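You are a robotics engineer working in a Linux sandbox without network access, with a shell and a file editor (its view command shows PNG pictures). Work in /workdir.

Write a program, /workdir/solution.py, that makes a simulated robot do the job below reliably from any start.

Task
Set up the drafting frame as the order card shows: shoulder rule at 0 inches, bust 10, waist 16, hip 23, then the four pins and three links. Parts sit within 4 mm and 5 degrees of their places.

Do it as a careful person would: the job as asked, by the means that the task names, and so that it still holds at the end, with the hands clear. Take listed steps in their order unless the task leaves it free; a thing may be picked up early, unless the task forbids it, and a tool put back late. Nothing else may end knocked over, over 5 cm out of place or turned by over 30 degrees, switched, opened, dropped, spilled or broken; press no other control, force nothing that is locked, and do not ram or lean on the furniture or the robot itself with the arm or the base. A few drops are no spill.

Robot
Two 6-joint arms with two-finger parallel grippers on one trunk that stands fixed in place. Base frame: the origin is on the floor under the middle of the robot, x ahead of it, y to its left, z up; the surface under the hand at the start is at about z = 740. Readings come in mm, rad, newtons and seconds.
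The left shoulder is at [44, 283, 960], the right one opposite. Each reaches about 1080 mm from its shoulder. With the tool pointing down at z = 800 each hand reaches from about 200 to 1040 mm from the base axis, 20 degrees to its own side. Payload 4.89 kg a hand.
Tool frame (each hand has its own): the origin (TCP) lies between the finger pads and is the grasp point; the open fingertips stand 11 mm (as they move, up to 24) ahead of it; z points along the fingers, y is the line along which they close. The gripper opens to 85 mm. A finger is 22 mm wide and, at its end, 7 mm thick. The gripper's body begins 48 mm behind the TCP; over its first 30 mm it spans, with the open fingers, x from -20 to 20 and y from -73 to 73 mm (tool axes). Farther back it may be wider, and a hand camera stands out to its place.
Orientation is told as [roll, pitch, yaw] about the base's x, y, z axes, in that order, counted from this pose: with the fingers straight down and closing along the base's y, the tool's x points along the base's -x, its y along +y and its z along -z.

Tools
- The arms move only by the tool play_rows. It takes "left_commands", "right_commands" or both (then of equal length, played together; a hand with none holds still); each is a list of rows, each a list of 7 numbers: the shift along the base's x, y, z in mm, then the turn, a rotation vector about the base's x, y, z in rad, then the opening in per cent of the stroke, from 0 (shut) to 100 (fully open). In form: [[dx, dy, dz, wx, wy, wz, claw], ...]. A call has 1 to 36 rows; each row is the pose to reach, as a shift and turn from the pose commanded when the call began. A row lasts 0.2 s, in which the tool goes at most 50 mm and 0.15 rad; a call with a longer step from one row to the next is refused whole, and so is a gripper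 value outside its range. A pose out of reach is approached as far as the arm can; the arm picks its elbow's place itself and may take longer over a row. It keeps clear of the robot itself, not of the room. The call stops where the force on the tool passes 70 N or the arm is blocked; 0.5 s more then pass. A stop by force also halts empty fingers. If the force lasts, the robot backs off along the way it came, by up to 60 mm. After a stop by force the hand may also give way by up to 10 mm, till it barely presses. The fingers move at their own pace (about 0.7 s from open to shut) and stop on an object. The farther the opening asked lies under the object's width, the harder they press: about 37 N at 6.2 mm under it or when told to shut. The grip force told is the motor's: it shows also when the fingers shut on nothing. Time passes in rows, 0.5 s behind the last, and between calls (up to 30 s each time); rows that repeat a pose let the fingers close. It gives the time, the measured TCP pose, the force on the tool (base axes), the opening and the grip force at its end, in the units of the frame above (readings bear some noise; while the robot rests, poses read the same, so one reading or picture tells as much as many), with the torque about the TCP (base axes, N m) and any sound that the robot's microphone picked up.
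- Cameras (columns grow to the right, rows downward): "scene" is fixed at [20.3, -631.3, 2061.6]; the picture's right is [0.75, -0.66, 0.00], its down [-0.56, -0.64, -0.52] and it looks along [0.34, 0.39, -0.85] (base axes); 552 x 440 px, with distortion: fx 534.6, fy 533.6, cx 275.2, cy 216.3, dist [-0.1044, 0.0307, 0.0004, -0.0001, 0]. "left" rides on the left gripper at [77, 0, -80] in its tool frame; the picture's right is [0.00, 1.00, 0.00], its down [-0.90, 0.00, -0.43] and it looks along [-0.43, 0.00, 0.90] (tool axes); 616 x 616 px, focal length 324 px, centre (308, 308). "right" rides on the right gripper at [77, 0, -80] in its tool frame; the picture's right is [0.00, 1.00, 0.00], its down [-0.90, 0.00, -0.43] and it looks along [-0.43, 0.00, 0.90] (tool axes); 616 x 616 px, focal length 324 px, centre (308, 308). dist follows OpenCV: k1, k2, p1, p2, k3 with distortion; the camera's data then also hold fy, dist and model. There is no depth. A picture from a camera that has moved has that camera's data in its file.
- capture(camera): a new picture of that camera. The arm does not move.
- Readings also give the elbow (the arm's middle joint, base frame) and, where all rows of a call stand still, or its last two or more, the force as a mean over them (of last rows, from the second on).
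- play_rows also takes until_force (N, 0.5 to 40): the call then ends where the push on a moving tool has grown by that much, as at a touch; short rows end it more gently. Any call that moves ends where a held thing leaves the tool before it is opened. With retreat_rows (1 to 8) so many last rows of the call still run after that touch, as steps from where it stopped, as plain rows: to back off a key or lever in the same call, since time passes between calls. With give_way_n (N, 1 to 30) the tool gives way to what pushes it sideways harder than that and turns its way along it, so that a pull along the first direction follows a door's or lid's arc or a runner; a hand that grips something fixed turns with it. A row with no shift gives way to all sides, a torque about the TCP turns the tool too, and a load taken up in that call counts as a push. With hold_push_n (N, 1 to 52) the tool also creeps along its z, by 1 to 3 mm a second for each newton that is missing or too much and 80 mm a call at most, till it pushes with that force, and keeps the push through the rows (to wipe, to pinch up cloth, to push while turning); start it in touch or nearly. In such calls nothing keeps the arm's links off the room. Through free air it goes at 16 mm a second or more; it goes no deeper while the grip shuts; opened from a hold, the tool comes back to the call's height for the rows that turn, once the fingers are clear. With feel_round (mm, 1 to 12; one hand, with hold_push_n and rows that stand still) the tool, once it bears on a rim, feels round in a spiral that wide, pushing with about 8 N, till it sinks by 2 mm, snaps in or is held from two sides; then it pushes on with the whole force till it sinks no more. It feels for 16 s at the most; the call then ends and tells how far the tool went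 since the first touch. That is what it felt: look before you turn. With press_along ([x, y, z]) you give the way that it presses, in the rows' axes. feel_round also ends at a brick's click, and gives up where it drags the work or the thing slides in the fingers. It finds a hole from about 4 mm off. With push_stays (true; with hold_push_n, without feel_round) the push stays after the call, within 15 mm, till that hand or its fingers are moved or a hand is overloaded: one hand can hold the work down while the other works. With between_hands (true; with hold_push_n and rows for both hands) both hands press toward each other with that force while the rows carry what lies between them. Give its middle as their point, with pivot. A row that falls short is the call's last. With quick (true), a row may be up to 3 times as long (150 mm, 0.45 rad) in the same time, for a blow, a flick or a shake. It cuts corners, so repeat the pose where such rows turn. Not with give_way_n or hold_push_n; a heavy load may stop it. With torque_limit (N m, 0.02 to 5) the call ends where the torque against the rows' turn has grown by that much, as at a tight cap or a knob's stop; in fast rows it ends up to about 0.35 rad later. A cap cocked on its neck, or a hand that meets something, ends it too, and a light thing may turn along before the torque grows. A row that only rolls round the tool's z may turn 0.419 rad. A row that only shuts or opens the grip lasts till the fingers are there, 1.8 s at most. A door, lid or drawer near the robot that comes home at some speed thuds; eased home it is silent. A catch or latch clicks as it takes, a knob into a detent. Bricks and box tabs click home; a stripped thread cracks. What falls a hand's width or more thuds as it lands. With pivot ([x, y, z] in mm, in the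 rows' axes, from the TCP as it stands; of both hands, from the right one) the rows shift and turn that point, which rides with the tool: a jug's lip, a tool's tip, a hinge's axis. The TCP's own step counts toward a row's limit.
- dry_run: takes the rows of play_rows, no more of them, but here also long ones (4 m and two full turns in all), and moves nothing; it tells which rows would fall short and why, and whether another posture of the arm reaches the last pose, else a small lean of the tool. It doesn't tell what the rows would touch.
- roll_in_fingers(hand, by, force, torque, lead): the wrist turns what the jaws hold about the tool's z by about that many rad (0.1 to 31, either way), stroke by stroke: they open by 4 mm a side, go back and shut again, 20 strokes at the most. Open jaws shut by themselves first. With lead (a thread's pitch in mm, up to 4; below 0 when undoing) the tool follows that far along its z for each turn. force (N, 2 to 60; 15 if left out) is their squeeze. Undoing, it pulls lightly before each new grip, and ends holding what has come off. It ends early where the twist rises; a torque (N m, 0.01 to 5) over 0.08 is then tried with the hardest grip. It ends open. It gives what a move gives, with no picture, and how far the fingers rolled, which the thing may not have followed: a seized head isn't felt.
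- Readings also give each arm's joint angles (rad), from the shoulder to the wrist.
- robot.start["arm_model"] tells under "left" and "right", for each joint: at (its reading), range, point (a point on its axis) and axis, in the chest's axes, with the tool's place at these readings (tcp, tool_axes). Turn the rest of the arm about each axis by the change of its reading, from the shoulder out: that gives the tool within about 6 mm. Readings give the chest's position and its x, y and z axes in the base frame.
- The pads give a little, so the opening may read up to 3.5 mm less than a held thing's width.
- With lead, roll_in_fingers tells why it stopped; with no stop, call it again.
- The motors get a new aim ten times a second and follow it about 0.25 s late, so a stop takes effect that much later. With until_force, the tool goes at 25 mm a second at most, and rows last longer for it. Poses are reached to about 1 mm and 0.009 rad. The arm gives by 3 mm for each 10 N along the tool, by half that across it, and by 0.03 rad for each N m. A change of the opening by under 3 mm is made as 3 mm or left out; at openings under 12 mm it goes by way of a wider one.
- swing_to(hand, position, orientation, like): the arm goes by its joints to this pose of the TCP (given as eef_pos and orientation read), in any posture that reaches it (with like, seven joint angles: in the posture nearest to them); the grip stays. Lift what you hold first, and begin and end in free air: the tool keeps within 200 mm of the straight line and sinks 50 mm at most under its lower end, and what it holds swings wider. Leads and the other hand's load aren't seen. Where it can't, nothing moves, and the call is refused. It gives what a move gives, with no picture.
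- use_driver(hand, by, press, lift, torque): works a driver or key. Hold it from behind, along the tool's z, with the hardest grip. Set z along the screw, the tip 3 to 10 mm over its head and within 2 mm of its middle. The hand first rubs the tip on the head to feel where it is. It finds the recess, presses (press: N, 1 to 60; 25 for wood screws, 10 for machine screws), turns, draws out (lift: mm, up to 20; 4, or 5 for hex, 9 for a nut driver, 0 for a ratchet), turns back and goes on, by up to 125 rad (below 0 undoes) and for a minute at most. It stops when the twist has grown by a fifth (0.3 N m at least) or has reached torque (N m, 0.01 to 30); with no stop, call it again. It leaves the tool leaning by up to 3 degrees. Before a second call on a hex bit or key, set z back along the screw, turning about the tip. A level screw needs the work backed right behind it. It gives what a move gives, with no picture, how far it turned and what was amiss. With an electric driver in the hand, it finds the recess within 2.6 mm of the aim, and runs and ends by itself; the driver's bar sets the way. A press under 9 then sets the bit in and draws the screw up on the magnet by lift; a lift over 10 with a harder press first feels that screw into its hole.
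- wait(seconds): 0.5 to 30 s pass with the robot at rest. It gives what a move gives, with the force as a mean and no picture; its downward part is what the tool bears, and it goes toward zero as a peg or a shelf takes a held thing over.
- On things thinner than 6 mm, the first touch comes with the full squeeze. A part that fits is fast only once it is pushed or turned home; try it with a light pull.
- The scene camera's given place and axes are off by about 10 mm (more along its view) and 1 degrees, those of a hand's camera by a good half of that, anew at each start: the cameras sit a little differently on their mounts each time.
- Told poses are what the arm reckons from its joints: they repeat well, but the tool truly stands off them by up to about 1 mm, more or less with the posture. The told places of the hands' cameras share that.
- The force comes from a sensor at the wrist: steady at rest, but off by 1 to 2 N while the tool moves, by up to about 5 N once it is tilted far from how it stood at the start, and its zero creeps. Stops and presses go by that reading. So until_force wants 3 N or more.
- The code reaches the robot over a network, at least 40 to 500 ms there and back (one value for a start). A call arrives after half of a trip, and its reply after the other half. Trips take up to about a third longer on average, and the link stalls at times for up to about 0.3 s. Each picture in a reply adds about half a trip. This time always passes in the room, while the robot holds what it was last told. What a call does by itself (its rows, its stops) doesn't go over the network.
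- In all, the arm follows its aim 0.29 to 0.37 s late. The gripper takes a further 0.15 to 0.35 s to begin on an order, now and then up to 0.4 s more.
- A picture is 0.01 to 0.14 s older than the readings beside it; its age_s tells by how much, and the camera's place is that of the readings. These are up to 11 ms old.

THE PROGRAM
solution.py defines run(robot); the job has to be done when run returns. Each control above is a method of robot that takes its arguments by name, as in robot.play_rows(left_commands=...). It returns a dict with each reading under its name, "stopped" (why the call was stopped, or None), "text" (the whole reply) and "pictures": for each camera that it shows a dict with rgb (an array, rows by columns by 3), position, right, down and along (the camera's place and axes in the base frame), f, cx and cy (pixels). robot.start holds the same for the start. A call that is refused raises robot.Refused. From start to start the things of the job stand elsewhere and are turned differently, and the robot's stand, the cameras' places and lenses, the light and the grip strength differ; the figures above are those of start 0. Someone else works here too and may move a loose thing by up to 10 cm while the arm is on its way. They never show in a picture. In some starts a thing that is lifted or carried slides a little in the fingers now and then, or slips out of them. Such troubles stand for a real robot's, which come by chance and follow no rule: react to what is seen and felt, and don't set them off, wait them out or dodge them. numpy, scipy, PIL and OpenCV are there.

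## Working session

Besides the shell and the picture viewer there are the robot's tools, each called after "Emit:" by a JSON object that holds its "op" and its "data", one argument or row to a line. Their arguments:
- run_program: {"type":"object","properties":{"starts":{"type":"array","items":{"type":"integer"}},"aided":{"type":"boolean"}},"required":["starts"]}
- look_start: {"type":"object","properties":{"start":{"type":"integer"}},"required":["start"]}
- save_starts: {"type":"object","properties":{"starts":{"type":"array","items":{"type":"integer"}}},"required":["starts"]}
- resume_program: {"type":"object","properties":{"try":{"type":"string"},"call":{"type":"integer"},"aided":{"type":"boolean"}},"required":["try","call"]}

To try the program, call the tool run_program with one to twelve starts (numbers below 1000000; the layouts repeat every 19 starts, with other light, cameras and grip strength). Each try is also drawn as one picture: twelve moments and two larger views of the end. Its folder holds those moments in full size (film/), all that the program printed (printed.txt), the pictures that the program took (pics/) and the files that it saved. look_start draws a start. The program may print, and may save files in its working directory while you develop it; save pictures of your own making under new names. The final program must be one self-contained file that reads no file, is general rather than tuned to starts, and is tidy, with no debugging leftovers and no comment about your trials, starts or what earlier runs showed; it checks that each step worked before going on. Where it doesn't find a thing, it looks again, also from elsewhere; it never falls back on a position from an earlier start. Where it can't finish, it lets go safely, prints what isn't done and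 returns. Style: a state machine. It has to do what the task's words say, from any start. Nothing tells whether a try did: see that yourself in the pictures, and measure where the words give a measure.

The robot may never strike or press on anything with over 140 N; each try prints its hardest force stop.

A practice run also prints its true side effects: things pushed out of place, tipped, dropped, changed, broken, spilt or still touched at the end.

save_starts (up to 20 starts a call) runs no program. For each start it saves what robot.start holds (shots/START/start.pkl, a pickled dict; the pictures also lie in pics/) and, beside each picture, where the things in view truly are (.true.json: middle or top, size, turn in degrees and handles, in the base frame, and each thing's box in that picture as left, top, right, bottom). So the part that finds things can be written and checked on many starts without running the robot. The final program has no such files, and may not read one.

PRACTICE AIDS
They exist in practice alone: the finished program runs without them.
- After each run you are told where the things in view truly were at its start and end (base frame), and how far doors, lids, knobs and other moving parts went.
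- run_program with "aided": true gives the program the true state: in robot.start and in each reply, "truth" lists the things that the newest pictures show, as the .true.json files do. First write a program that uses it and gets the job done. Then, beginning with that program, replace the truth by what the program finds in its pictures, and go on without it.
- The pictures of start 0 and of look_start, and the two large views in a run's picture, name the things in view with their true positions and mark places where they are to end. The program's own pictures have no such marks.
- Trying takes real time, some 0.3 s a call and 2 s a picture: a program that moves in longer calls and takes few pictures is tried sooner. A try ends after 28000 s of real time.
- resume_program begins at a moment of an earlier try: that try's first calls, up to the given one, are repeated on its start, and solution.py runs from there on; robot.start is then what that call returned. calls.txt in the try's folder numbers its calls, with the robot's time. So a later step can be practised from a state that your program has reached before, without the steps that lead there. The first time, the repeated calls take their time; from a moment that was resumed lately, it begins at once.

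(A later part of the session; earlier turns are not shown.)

View /workdir/tmp/a.png

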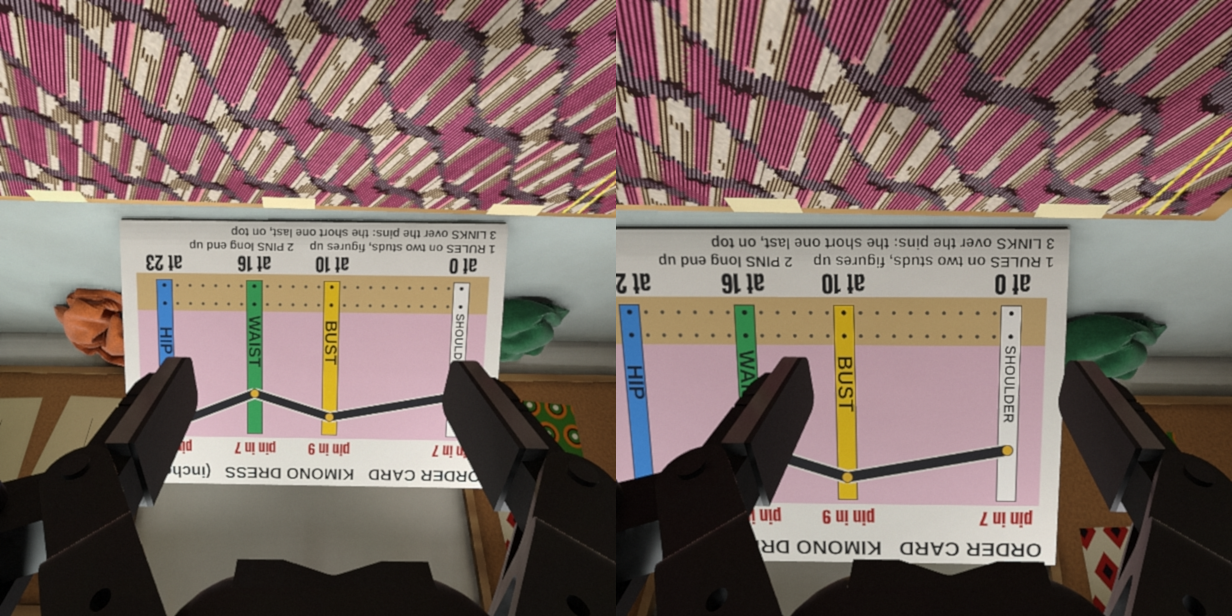

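View /workdir/runs/002_start0/film.png

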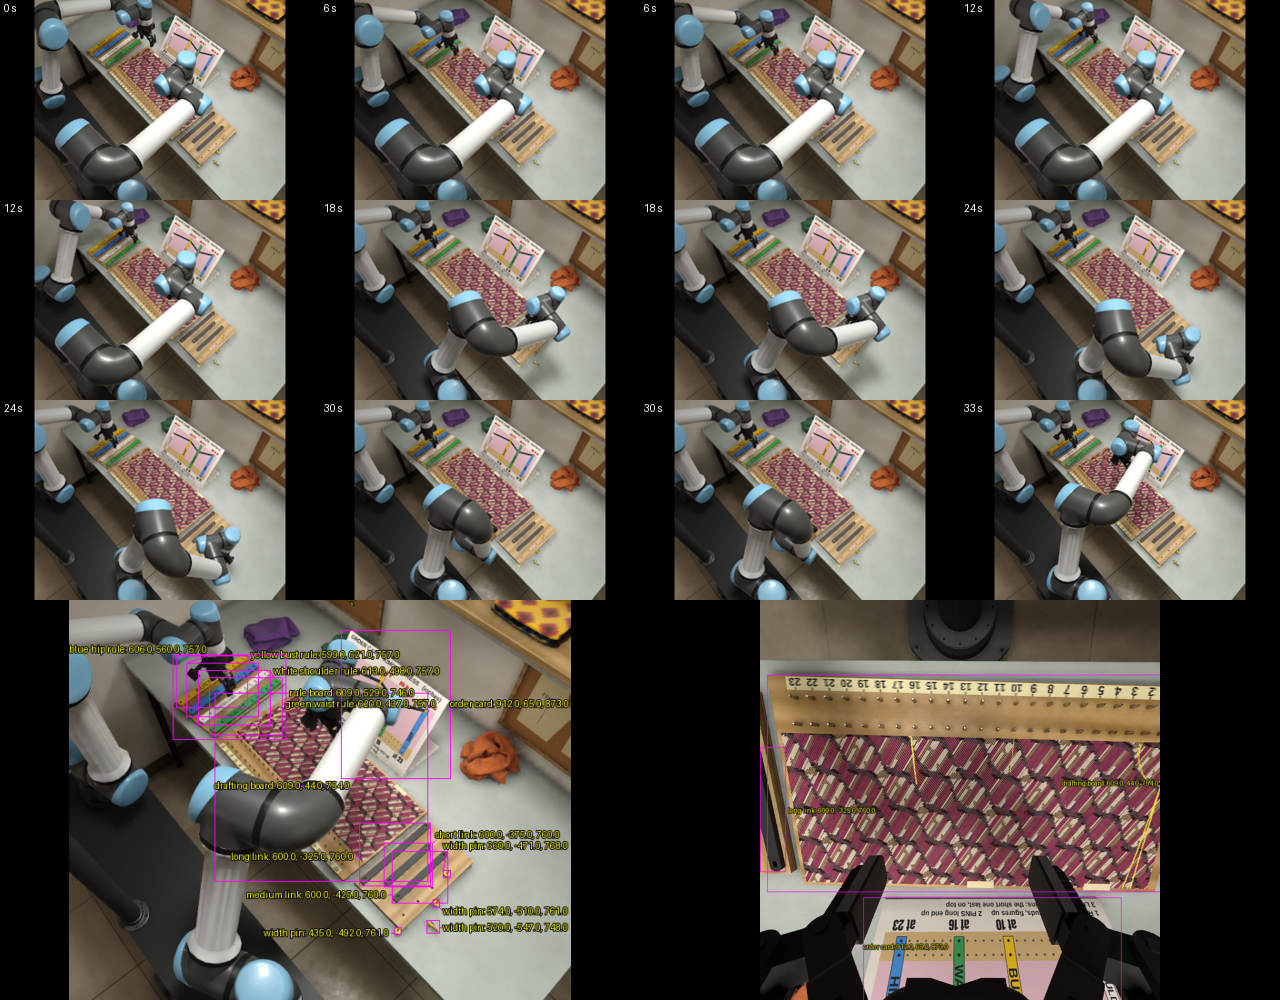

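View /workdir/tmp/b.png

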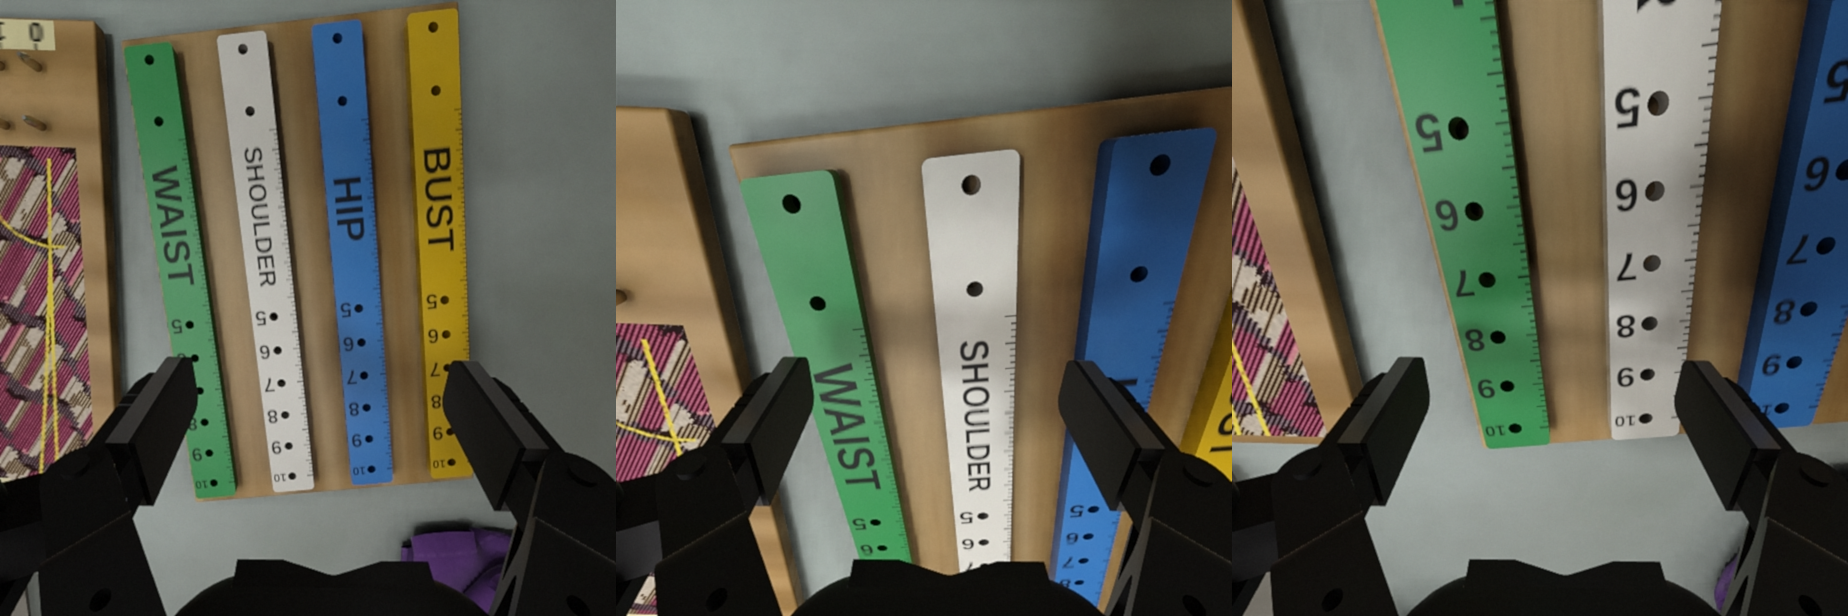

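View /workdir/tmp/c.png

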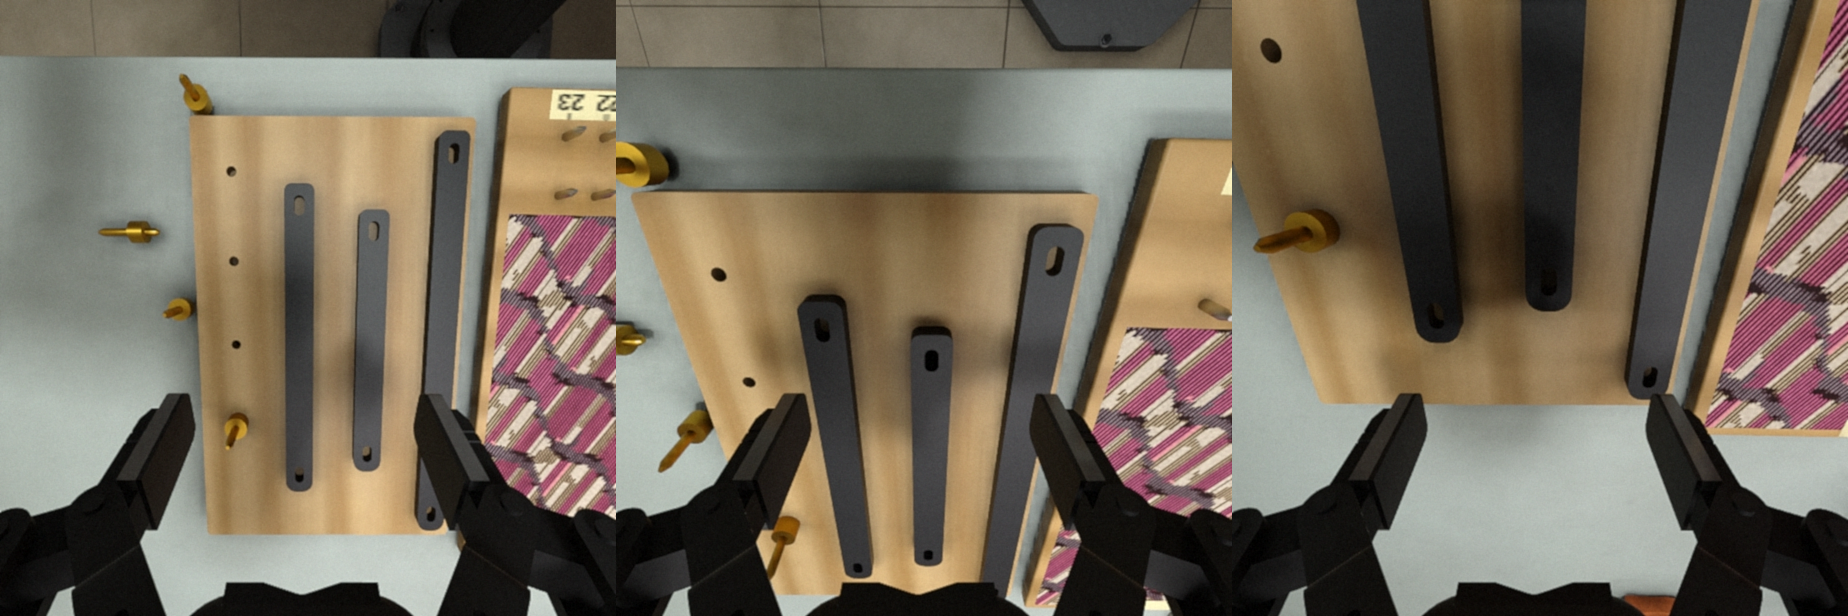

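View /workdir/tmp/d.png

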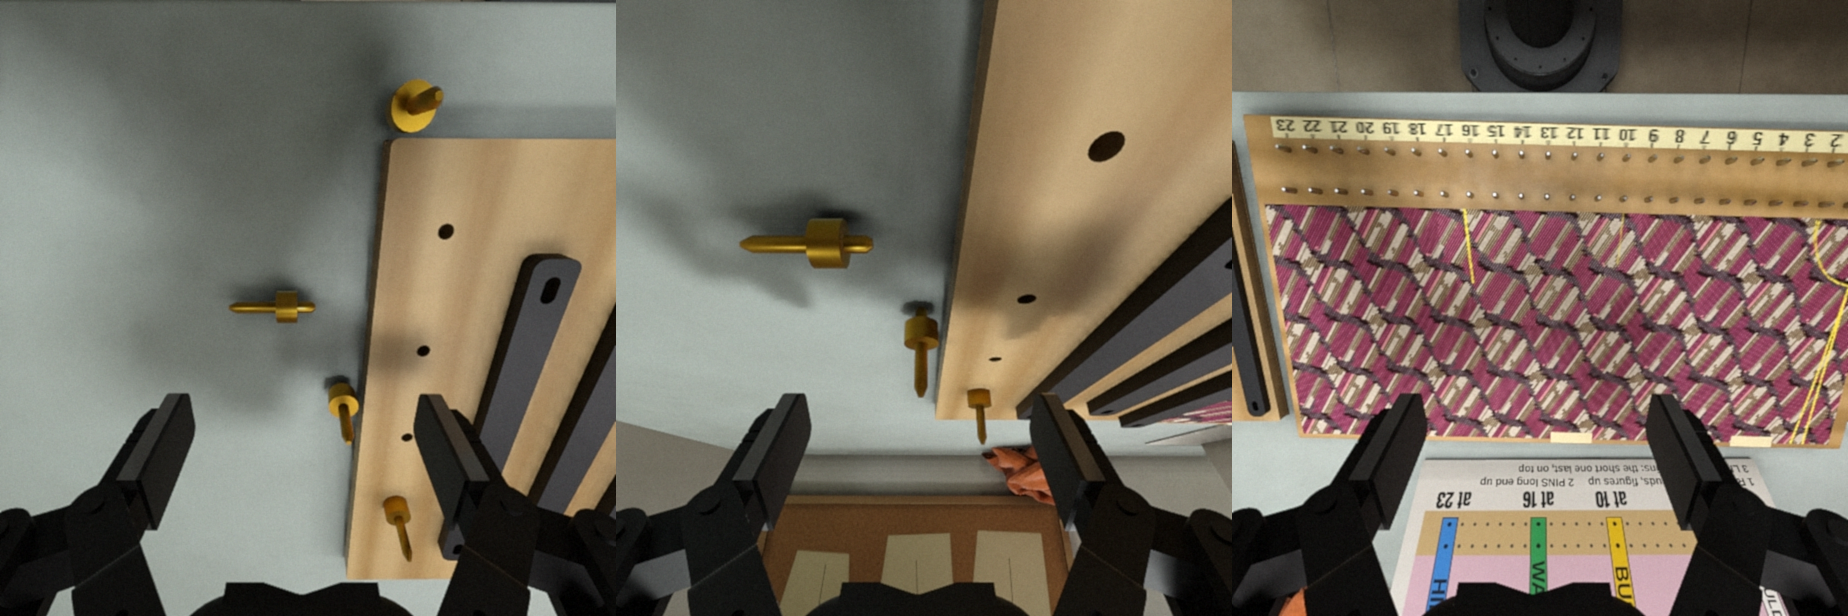

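View /workdir/tmp/e.png

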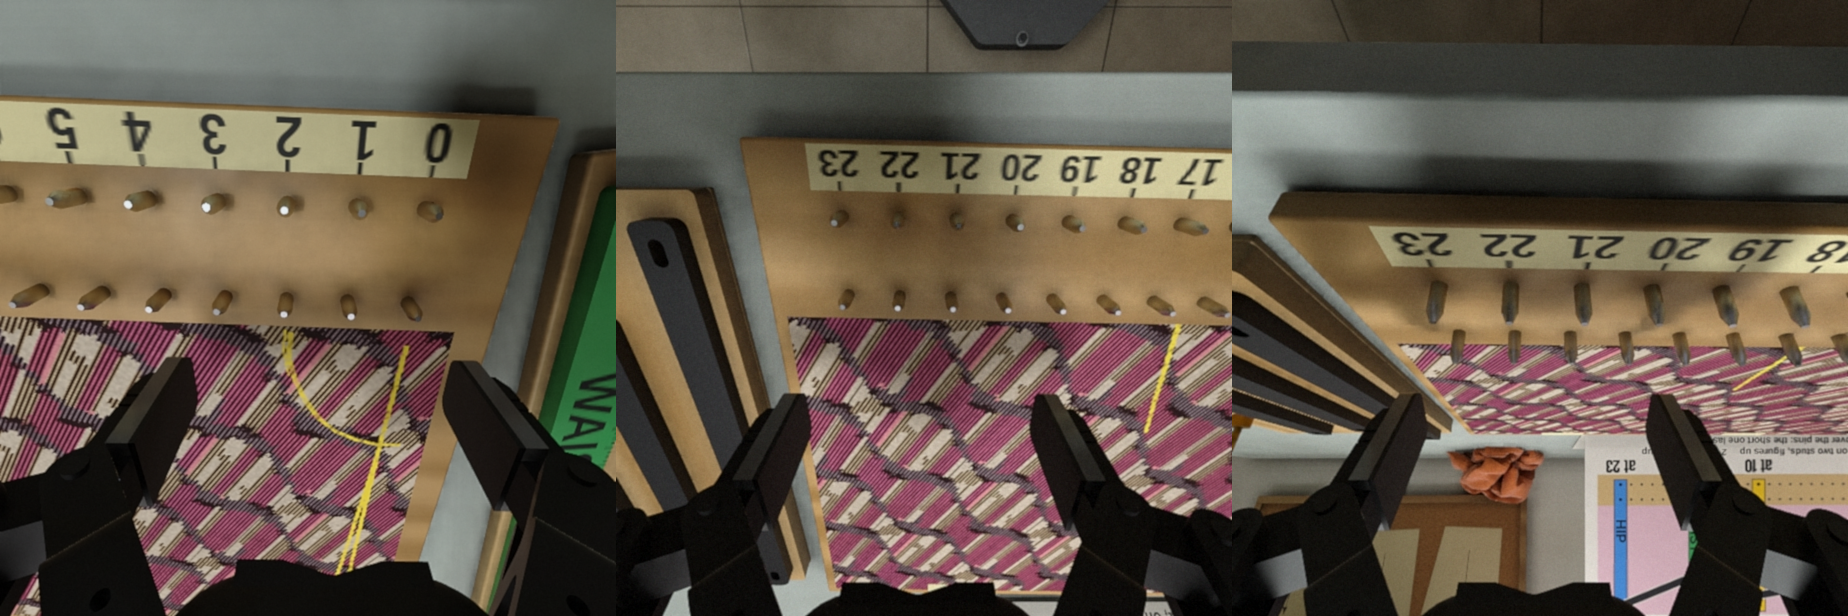

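```bash
cd /workdir && cat > base.py <<'EOF'
import numpy as np, cv2, pickle, json, time
from scipy.spatial.transform import Rotation as Rot
np.set_printoptions(suppress=True,linewidth=200)
R0=np.diag([-1.,1.,-1.])
def rpy(r=0,p=0,y=0): return Rot.from_euler('xyz',[r,p,y]).as_matrix()@R0
class B:
    def __init__(s,robot):
        s.robot=robot; s.r=robot.start; s.claw={'left':100,'right':100}; s.n=0
        s.cmd={h:s.pose(h) for h in ('left','right')}
    def pose(s,h):
        return np.array(s.r[h+'_eef_pos'],float), rpy(*s.r[h+'_orientation'])
    def rows(s,h,p,R,claw,step=45,ang=0.13,minrows=1):
        p0,Rc=s.cmd[h]
        d=np.array(p,float)-p0; w=Rot.from_matrix(R@Rc.T).as_rotvec()
        n=int(max(minrows,np.ceil(np.linalg.norm(d)/step),np.ceil(np.linalg.norm(w)/ang)))
        return [list(map(float,np.r_[d*k/n,w*k/n,claw])) for k in range(1,n+1)]
    def move(s,h,p,R,claw=None,step=45,minrows=1,hold=0,**kw):
        if claw is not None: s.claw[h]=claw
        rows=s.rows(h,p,R,s.claw[h],step=step,minrows=minrows)
        rows+=[rows[-1]]*hold
        s.r=s.robot.play_rows(**{h+'_commands':rows},**kw)
        q,Rq=s.pose(h)
        s.cmd[h]=(np.array(p,float),R) if not s.r['stopped'] else (q,Rq)
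        print('move',h,np.round(p,1),'err',np.round(q-p,1),'ang err',np.round(Rot.from_matrix(Rq@R.T).as_rotvec(),4),'F',s.r[h+'_contact_force'],'gap',s.r[h+'_finger_gap'],'t',s.r['t'],s.r['stopped'])
        return s.r
    def cap(s,h,name):
        r=s.robot.capture(camera=h)
        pic=r['pictures'][h]
        pickle.dump(dict(pic=pic,r={k:v for k,v in s.r.items() if k!='pictures'},capkeys=list(r.keys())),open(name+'.pkl','wb'))
        return r
EOF
cat base.py > solution.py; cat >> solution.py <<'EOF'
def run(robot):
    b=B(robot)
    T={t['name']:t for t in robot.start['truth']}
    c=np.array(T['drafting board']['centre'])
    b.move('right',[500,-450,1000],rpy())
    for h,sg in (('left',1),('right',-1)):
        ctr=c+[10,sg*130,0]
        k=0
        for (r,p,y,d) in [(0,0.45,0,230),(0,0.1,0,190),(0,0.3,1.3*sg,190),(0.3,0.3,0.6*sg,260),(-0.3,0.2,-0.5*sg,190),(0,0.3,-1.3*sg,190),(0,0.0,0,140)]:
            R=Rot.from_euler('z',y).as_matrix()@rpy(r,p,0)
            along=R@np.array([-0.43,0,0.903])
            cam=ctr-along*d
            tcp=cam-R@np.array([77,0,-80])
            b.move(h,tcp,R,hold=1); b.cap(h,f'cal_{h}_{k}'); k+=1
        p=c+[0,sg*200,100]
        b.move(h,p,rpy())
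        if h=='left':
            b.r=robot.wait(seconds=1); print(b.pose(h)[0]-p, b.r[h+'_orientation'])
            for d in ([0,0,0],[0.3,0,0],[0.6,0,0],[0.9,0,0],[0.6,0,0],[0.3,0,0],[0.3,0.5,0],[0.3,1,0],[0.3,0.5,0],[0.3,0.5,-5],[0.3,0.5,-10],[0.3,0.5,-20],[0,0,0]):
                b.move(h,p+d,rpy())
            for y in (0.002,0.004,0.006,0.004,0.002,0):
                b.move(h,p,rpy(0,0,y))
        p=np.array([560,sg*760,860.])
        b.move(h,[560,sg*400,950],rpy())
        b.move(h,p,rpy())
        for cl in (100,70,50,38,24,19,0):
            b.move(h,p,rpy(),claw=cl,hold=2); b.cap(h,f'grip_{h}_{cl}')
        if h=='left':
          for cl in (0,19,38,60,100):
            b.move(h,p-[0,0,88],rpy(),claw=cl,hold=5)
            r=b.move(h,p-[0,0,115],rpy(),step=2,until_force=4); print(cl,r[h+'_eef_pos'],r['text'][:200] if cl==0 else '')
            b.move(h,p-[0,0,80],rpy())
        b.move(h,[500,sg*500,1000],rpy(),claw=100)
EOF
```

```text
(no output)
```

Emit:
{"op": "run_program", "data": {
  "starts": [0],
  "aided": true
}}

```text
start 0: the program ran to its end; ended at 132 s after 100 calls; force stops 0; side effects: none; picture: runs/003_start0/film.png
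truly, at the start (base frame, mm): drafting board middle [609.0, 44.0, 754.0], turned -91.0 degrees; white shoulder rule middle [613.0, 498.0, 757.0], turned -83.0 degrees; width pin middle [435.0, -492.0, 761.0], turned -38.0 degrees; yellow bust rule middle [599.0, 621.0, 757.0], turned -83.0 degrees; width pin middle [520.0, -547.0, 748.0], turned -179.0 degrees; green waist rule middle [620.0, 437.0, 757.0], turned -83.0 degrees; width pin middle [574.0, -510.0, 761.0], turned 103.0 degrees; blue hip rule middle [606.0, 560.0, 757.0], turned -83.0 degrees; width pin middle [660.0, -471.0, 768.0], turned 90.0 degrees; long link middle [600.0, -325.0, 760.0], turned 0.0 degrees; short link middle [600.0, -375.0, 760.0], turned 0.0 degrees; medium link middle [600.0, -425.0, 760.0], turned 0.0 degrees; order card middle [912.0, 65.0, 873.0], turned -90.0 degrees; link board middle [600.0, -403.0, 748.0], turned -90.0 degrees; rule board middle [609.0, 529.0, 746.0], turned -83.0 degrees
truly, at the end (base frame, mm): drafting board middle [609.0, 44.0, 754.0], turned -91.0 degrees; white shoulder rule middle [613.0, 498.0, 757.0], turned -83.0 degrees; width pin middle [435.0, -492.0, 761.0], turned -38.0 degrees; yellow bust rule middle [599.0, 621.0, 757.0], turned -83.0 degrees; width pin middle [520.0, -547.0, 748.0], turned -179.0 degrees; green waist rule middle [620.0, 437.0, 757.0], turned -83.0 degrees; width pin middle [574.0, -510.0, 761.0], turned 103.0 degrees; blue hip rule middle [606.0, 560.0, 757.0], turned -83.0 degrees; width pin middle [660.0, -471.0, 768.0], turned 90.0 degrees; long link middle [600.0, -325.0, 760.0], turned 0.0 degrees; short link middle [600.0, -375.0, 760.0], turned 0.0 degrees; medium link middle [600.0, -425.0, 760.0],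 turned 0.0 degrees; rule board middle [609.0, 529.0, 746.0], turned -83.0 degrees; link board middle [600.0, -403.0, 748.0], turned -90.0 degrees
tool got
100 [559.7, 759.9, 750.8] 
move left [560. 760. 780.] err [ 0.4 -1.  -0.5] ang err [-0.006  0.    -0.002] F [0.5, -0.2, -1.1] gap 84.6 t 87.4 None
move left [ 500  500 1000] err [0.1 0.1 0. ] ang err [-0.002  0.    -0.002] F [0.0, 0.0, 0.3] gap 84.6 t 89.8 None
move right [654.8 -86.  878.5] err [-0.1 -0.1 -0.5] ang err [ 0.0018 -0.003  -0.0029] F [0.4, -0.5, 0.3] gap 85.0 t 92.7 None
move right [623.5 -86.  845.6] err [-0.4  0.3 -0.1] ang err [0.002  0.001  0.0018] F [0.3, 0.0, 0.6] gap 85.0 t 94.5 None
move right [ 625.  -107.7  842.9] err [ 0.1 -0.2  0.2] ang err [-0.0024  0.0013  0.0016] F [0.1, 0.3, -0.3] gap 85.0 t 97.8 None
move right [ 601.8 -129.7  905.5] err [-0.2 -0.3  0.4] ang err [-0.0027 -0.0006  0.0016] F [-0.2, 1.0, -0.2] gap 85.0 t 100.2 None
move right [617.2 -56.1 840.7] err [-0.1  0.1 -0.2] ang err [-0.0002  0.0044  0.0026] F [-0.2, -0.7, 0.8] gap 85.0 t 103.6 None
move right [625.  -64.3 842.9] err [-0.4  0.3  0. ] ang err [0.0013 0.0046 0.0005] F [0.2, 0.1, 0.1] gap 85.0 t 106.2 None
move right [635.8 -86.  800.4] err [-0.3 -0.1  0.5] ang err [ 0.002  0.002 -0.   ] F [-0.1, -0.4, 0.2] gap 85.0 t 109.6 None
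move right [ 609. -156.  854.] err [-0.3 -0.3  0.1] ang err [0.003 0.    0.002] F [-0.2, 0.3, -0.1] gap 85.0 t 111.1 None
move right [ 560 -400  950] err [-0.9  0.   0.2] ang err [0.003 0.002 0.002] F [0.3, 0.0, -0.1] gap 85.0 t 113.1 None
move right [ 560. -760.  860.] err [-0.6 -0.3  0.3] ang err [0.003 0.    0.002] F [-0.2, -0.3, 0.1] gap 85.0 t 115.7 None
move right [ 560. -760.  860.] err [-0.5 -0.2  0.2] ang err [ 0.002 -0.002  0.002] F [0.1, 0.3, -0.2] gap 85.0 t 117.1 None
move right [ 560. -760.  860.] err [-0.5 -0.2  0.3] ang err [ 0.002 -0.002  0.002] F [0.2, 0.0, 0.1] gap 59.3 t 119.2 None
move right [ 560. -760.  860.] err [-0.5 -0.2  0.3] ang err [ 0.002 -0.002  0.002] F [0.3, 0.4, 0.2] gap 42.5 t 121.2 None
move right [ 560. -760.  860.] err [-0.5 -0.2  0.3] ang err [ 0.002 -0.002  0.002] F [0.1, 0.4, 0.3] gap 32.4 t 123.3 None
move right [ 560. -760.  860.] err [-0.5 -0.2  0.3] ang err [ 0.002 -0.002  0.002] F [0.5, 0.4, 0.0] gap 20.3 t 125.3 None
move right [ 560. -760.  860.] err [-0.5 -0.2  0.3] ang err [ 0.002 -0.002  0.002] F [0.2, 0.1, 0.0] gap 16.4 t 127.1 None
move right [ 560. -760.  860.] err [-0.5 -0.2  0.3] ang err [ 0.002 -0.002  0.002] F [0.0, 0.5, -0.2] gap 0.0 t 129.1 None
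move right [ 500 -500 1000] err [-0.6 -0.3 -0.4] ang err [-0.003 -0.001  0.002] F [0.0, -0.3, 0.0] gap 85.0 t 131.4 None
```

```bash
cd /workdir/runs/003_start0 && head -68 printed.txt | cut -c1-170; cat > /workdir/mont.py <<'EOF'
import sys,pickle,cv2,numpy as np
def load(f):
    return pickle.load(open(f,'rb'))['pic']['rgb'][:,:,::-1] if f.endswith('pkl') else cv2.imread(f)
def mont(ims,out,cols=3,size=None,labels=None):
    ims=[np.ascontiguousarray(i) for i in ims]
    if size: ims=[cv2.resize(i,(size,size*i.shape[0]//i.shape[1]),interpolation=cv2.INTER_AREA) for i in ims]
    H=max(i.shape[0] for i in ims); W=max(i.shape[1] for i in ims)
    ims=[cv2.copyMakeBorder(i,0,H-i.shape[0],0,W-i.shape[1],cv2.BORDER_CONSTANT) for i in ims]
    if labels:
        for i,l in zip(ims,labels): cv2.putText(i,l,(3,14),0,0.45,(0,255,255),1)
    while len(ims)%cols: ims.append(np.zeros_like(ims[0]))
    cv2.imwrite(out,np.vstack([np.hstack(ims[k:k+cols]) for k in range(0,len(ims),cols)]))
if __name__=='__main__':
    mont([load(f) for f in sys.argv[4:]],sys.argv[1],int(sys.argv[2]),int(sys.argv[3]),[f.split('/')[-1] for f in sys.argv[4:]])
EOF
python3 /workdir/mont.py /workdir/tmp/a.png 5 330 cal_left_?.pkl grip_left_{70,38,0}.pkl cal_right_?.pkl grip_right_{70,38,0}.pkl
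```

```text
move right [ 500 -450 1000] err [-0.2 -0.2  0.1] ang err [ 0.003 -0.002  0.   ] F [0.2, 0.1, 0.1] gap 85.0 t 1.8 None
move left [654.8 174.  878.5] err [-0.  -0.3 -0.4] ang err [-0.0018 -0.001  -0.0011] F [2.0, 0.1, -0.6] gap 85.0 t 3.5 None
move left [623.5 174.  845.6] err [-0.2 -0.1 -0.2] ang err [ 0.    -0.001  0.   ] F [1.5, -0.1, -0.2] gap 85.0 t 5.3 None
move left [625.  195.7 842.9] err [ 0.1 -0.3  0.1] ang err [-0.0003 -0.0009  0.0003] F [1.1, 0.0, 0.3] gap 85.0 t 8.7 None
move left [653.5 142.2 905.5] err [ 0.  -0.2 -0. ] ang err [ 0.0006 -0.0008 -0.001 ] F [0.5, -0.1, -0.7] gap 85.0 t 11.4 None
move left [643.2 191.6 840.7] err [-0.2 -0.2 -0.3] ang err [-0.0015 -0.0049 -0.0012] F [1.3, 1.0, 0.1] gap 85.0 t 14.4 None
move left [625.  152.3 842.9] err [ 0.3 -0.2  0.4] ang err [ 0.  0. -0.] F [0.4, 0.8, -1.1] gap 85.0 t 17.2 None
move left [635.8 174.  800.4] err [ 0.1  0.2 -0. ] ang err [0.005 0.    0.   ] F [0.6, -0.1, 0.1] gap 85.0 t 20.6 None
move left [609. 244. 854.] err [ 0.  -0.3  0.1] ang err [ 0.002 -0.002 -0.002] F [1.1, 0.2, -0.3] gap 85.0 t 22.2 None
[-0.1 -0.5 -0.1] [0.002, -0.002, -0.002]
move left [609. 244. 854.] err [-0.1 -0.5 -0.1] ang err [ 0.002 -0.002 -0.002] F [1.4, 0.0, -0.5] gap 85.0 t 24.8 None
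move left [609.3 244.  854. ] err [-0.4 -0.5 -0.1] ang err [ 0.002 -0.002 -0.002] F [1.4, 0.0, -0.2] gap 85.0 t 25.8 None
move left [609.6 244.  854. ] err [ 0.7 -0.3  0. ] ang err [ 0.002 -0.002 -0.002] F [1.1, 0.2, 0.5] gap 85.0 t 26.8 None
move left [609.9 244.  854. ] err [ 0.3 -0.4  0.2] ang err [ 0.002 -0.002 -0.002] F [1.5, 0.2, 0.5] gap 85.0 t 27.8 None
move left [609.6 244.  854. ] err [ 0.6 -0.4  0.2] ang err [ 0.002 -0.002 -0.002] F [1.4, 0.2, 0.4] gap 85.0 t 28.8 None
move left [609.3 244.  854. ] err [ 0.9 -0.4  0.2] ang err [ 0.002 -0.002 -0.002] F [1.2, 0.3, 0.6] gap 85.0 t 29.7 None
move left [609.3 244.5 854. ] err [-0.1 -0.4  0.1] ang err [ 0.002 -0.002 -0.002] F [1.0, 0.2, 0.5] gap 85.0 t 30.7 None
move left [609.3 245.  854. ] err [-0.2 -0.9  0.1] ang err [ 0.002 -0.002 -0.002] F [1.2, 0.1, 0.5] gap 85.0 t 31.7 None
move left [609.3 244.5 854. ] err [-0.2 -0.4  0.1] ang err [ 0.002 -0.002 -0.002] F [1.2, 0.2, 0.3] gap 85.0 t 32.6 None
move left [609.3 244.5 849. ] err [-0.3 -0.1 -0.3] ang err [ 0.002 -0.002 -0.002] F [0.8, 0.0, 0.3] gap 85.0 t 33.6 None
move left [609.3 244.5 844. ] err [ 0.1 -0.2 -0.4] ang err [ 0.002 -0.002 -0.002] F [0.3, 0.1, 0.4] gap 85.0 t 34.6 None
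move left [609.3 244.5 834. ] err [ 0.1 -0.5 -0.1] ang err [ 0.002 -0.002 -0.002] F [1.1, 1.1, 0.4] gap 85.0 t 35.6 None
move left [609. 244. 854.] err [ 0.1 -0.7  0.4] ang err [ 0.002 -0.004 -0.002] F [0.4, 0.0, 0.0] gap 85.0 t 36.6 None
move left [609. 244. 854.] err [ 0.2 -0.5  0.2] ang err [ 0.002 -0.002 -0.004] F [0.4, 0.4, -0.2] gap 85.0 t 37.5 None
move left [609. 244. 854.] err [ 0.2 -0.6  0.2] ang err [ 0.002 -0.002 -0.006] F [0.6, 0.2, -0.1] gap 85.0 t 38.5 None
move left [609. 244. 854.] err [ 0.2 -0.6  0.2] ang err [ 0.002 -0.001  0.001] F [0.3, 0.4, -0.1] gap 85.0 t 39.5 None
move left [609. 244. 854.] err [ 0.2 -0.6  0.2] ang err [ 0.002 -0.001  0.003] F [0.2, 0.4, -0.1] gap 85.0 t 40.5 None
move left [609. 244. 854.] err [ 0.2 -0.6  0.2] ang err [ 0.002 -0.001  0.005] F [0.4, 0.3, -0.1] gap 85.0 t 41.5 None
move left [609. 244. 854.] err [ 0.2 -0.6  0.2] ang err [ 0.002 -0.001 -0.002] F [0.5, 0.3, -0.3] gap 85.0 t 42.5 None
move left [560 400 950] err [ 0.1 -0.3  0.3] ang err [-0.002 -0.003 -0.002] F [0.5, 0.0, 0.0] gap 85.0 t 44.2 None
move left [560. 760. 860.] err [-0.4  0.2 -0.3] ang err [-0.002 -0.002 -0.002] F [0.4, -0.7, 0.5] gap 85.0 t 46.8 None
move left [560. 760. 860.] err [ 0.  -0.2 -0.2] ang err [-0.    -0.002 -0.002] F [0.1, -0.2, 0.2] gap 85.0 t 48.2 None
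move left [560. 760. 860.] err [-0.1 -0.2 -0.2] ang err [-0.    -0.002 -0.002] F [0.4, -0.1, 0.2] gap 59.3 t 50.1 None
move left [560. 760. 860.] err [ 0.  -0.2 -0.2] ang err [-0.    -0.002 -0.002] F [0.4, -0.3, 0.1] gap 42.5 t 52.1 None
move left [560. 760. 860.] err [ 0.  -0.2 -0.2] ang err [-0.    -0.002 -0.002] F [0.2, -0.1, 0.1] gap 32.4 t 54.1 None
move left [560. 760. 860.] err [ 0.  -0.2 -0.2] ang err [-0.    -0.002 -0.002] F [0.2, -0.3, 0.2] gap 20.3 t 56.1 None
move left [560. 760. 860.] err [ 0.  -0.2 -0.2] ang err [-0.    -0.002 -0.002] F [0.5, -0.1, 0.1] gap 16.4 t 58.1 None
move left [560. 760. 860.] err [-0.1 -0.2 -0.2] ang err [-0.    -0.002 -0.002] F [0.3, -0.3, 0.1] gap 0.0 t 60.3 None
move left [560. 760. 772.] err [-0.3 -0.4  0.2] ang err [-0.    -0.002 -0.002] F [0.1, -0.5, 0.7] gap 0.0 t 62.7 None
move left [560. 760. 745.] err [ 0.2  0.1 18.7] ang err [-0.    -0.002 -0.002] F [0.6, -0.1, 1.7] gap 0.0 t 64.8 stopped in row 7 (left hand): the force on the tool chang
0 [560.2, 760.1, 763.7] t: 64.8
left_eef_pos: [560.2, 760.1, 763.7]
left_orientation: [0.0, -0.002, -0.002]
left_contact_force: [0.6, -0.1, 1.7]
left_ft_torque: [0.02, 0.06, 0.01]
left_finger_gap: 0.0
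left_grip_force: 27.0
l
move left [560. 760. 780.] err [-0.3 -0.1 -0.6] ang err [-0.    -0.002 -0.002] F [0.1, -0.4, 0.4] gap 0.0 t 65.8 None
move left [560. 760. 772.] err [ 0.1 -0.2  0.6] ang err [-0.    -0.002 -0.002] F [0.3, 0.0, 0.4] gap 16.0 t 67.8 None
move left [560. 760. 745.] err [-0.1 -0.2 19.1] ang err [-0.    -0.002 -0.002] F [1.1, 0.5, 0.8] gap 16.0 t 69.7 stopped in row 6 (left hand): the force on the tool chang
19 [559.9, 759.8, 764.1] 
move left [560. 760. 780.] err [ 0.2 -0.1  0.3] ang err [0.002 0.007 0.007] F [-0.4, 0.6, 0.0] gap 16.0 t 70.7 None
move left [560. 760. 772.] err [ 0.  -0.2 -0.1] ang err [0.002 0.007 0.007] F [0.6, 0.2, 0.4] gap 32.0 t 72.6 None
move left [560. 760. 745.] err [-0.3 -0.2 18.4] ang err [0.002 0.007 0.007] F [0.4, 1.0, 1.5] gap 32.0 t 74.7 stopped in row 7 (left hand): the force on the tool changed 
38 [559.7, 759.8, 763.4] 
move left [560. 760. 780.] err [ 0.3  0.5 -0.3] ang err [-0.004  0.    -0.002] F [-0.1, 0.2, -0.1] gap 32.0 t 75.7 None
move left [560. 760. 772.] err [ 0.4  0.8 -0.3] ang err [-0.004  0.    -0.002] F [0.3, 0.2, 0.4] gap 50.7 t 77.7 None
move left [560. 760. 745.] err [ 0.3  0.4 16. ] ang err [-0.004  0.    -0.002] F [-0.5, 0.5, 1.5] gap 50.7 t 80.1 stopped in row 9 (left hand): the force on the tool chan
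60 [560.3, 760.4, 761.0] 
move left [560. 760. 780.] err [-0.9 -0.6 -0.7] ang err [ 0.004 -0.005 -0.002] F [0.8, 0.4, 0.7] gap 50.7 t 81.0 None
move left [560. 760. 772.] err [-0.5 -0.4 -0.1] ang err [ 0.004 -0.005 -0.002] F [-0.2, 0.2, -0.1] gap 84.6 t 83.0 None
move left [560. 760. 745.] err [-0.3 -0.1  5.8] ang err [ 0.002 -0.005 -0.002] F [0.6, 0.2, 0.8] gap 85.0 t 86.4 stopped in row 14 (left hand): the force on the tool chan
100 [559.7, 759.9, 750.8] 
move left [560. 760. 780.] err [ 0.4 -1.  -0.5] ang err [-0.006  0.    -0.002] F [0.5, -0.2, -1.1] gap 84.6 t 87.4 None
move left [ 500  500 1000] err [0.1 0.1 0. ] ang err [-0.002  0.    -0.002] F [0.0, 0.0, 0.3] gap 84.6 t 89.8 None
move right [654.8 -86.  878.5] err [-0.1 -0.1 -0.5] ang err [ 0.0018 -0.003  -0.0029] F [0.4, -0.5, 0.3] gap 85.0 t 92.7 None
move right [623.5 -86.  845.6] err [-0.4  0.3 -0.1] ang err [0.002  0.001  0.0018] F [0.3, 0.0, 0.6] gap 85.0 t 94.5 None
```

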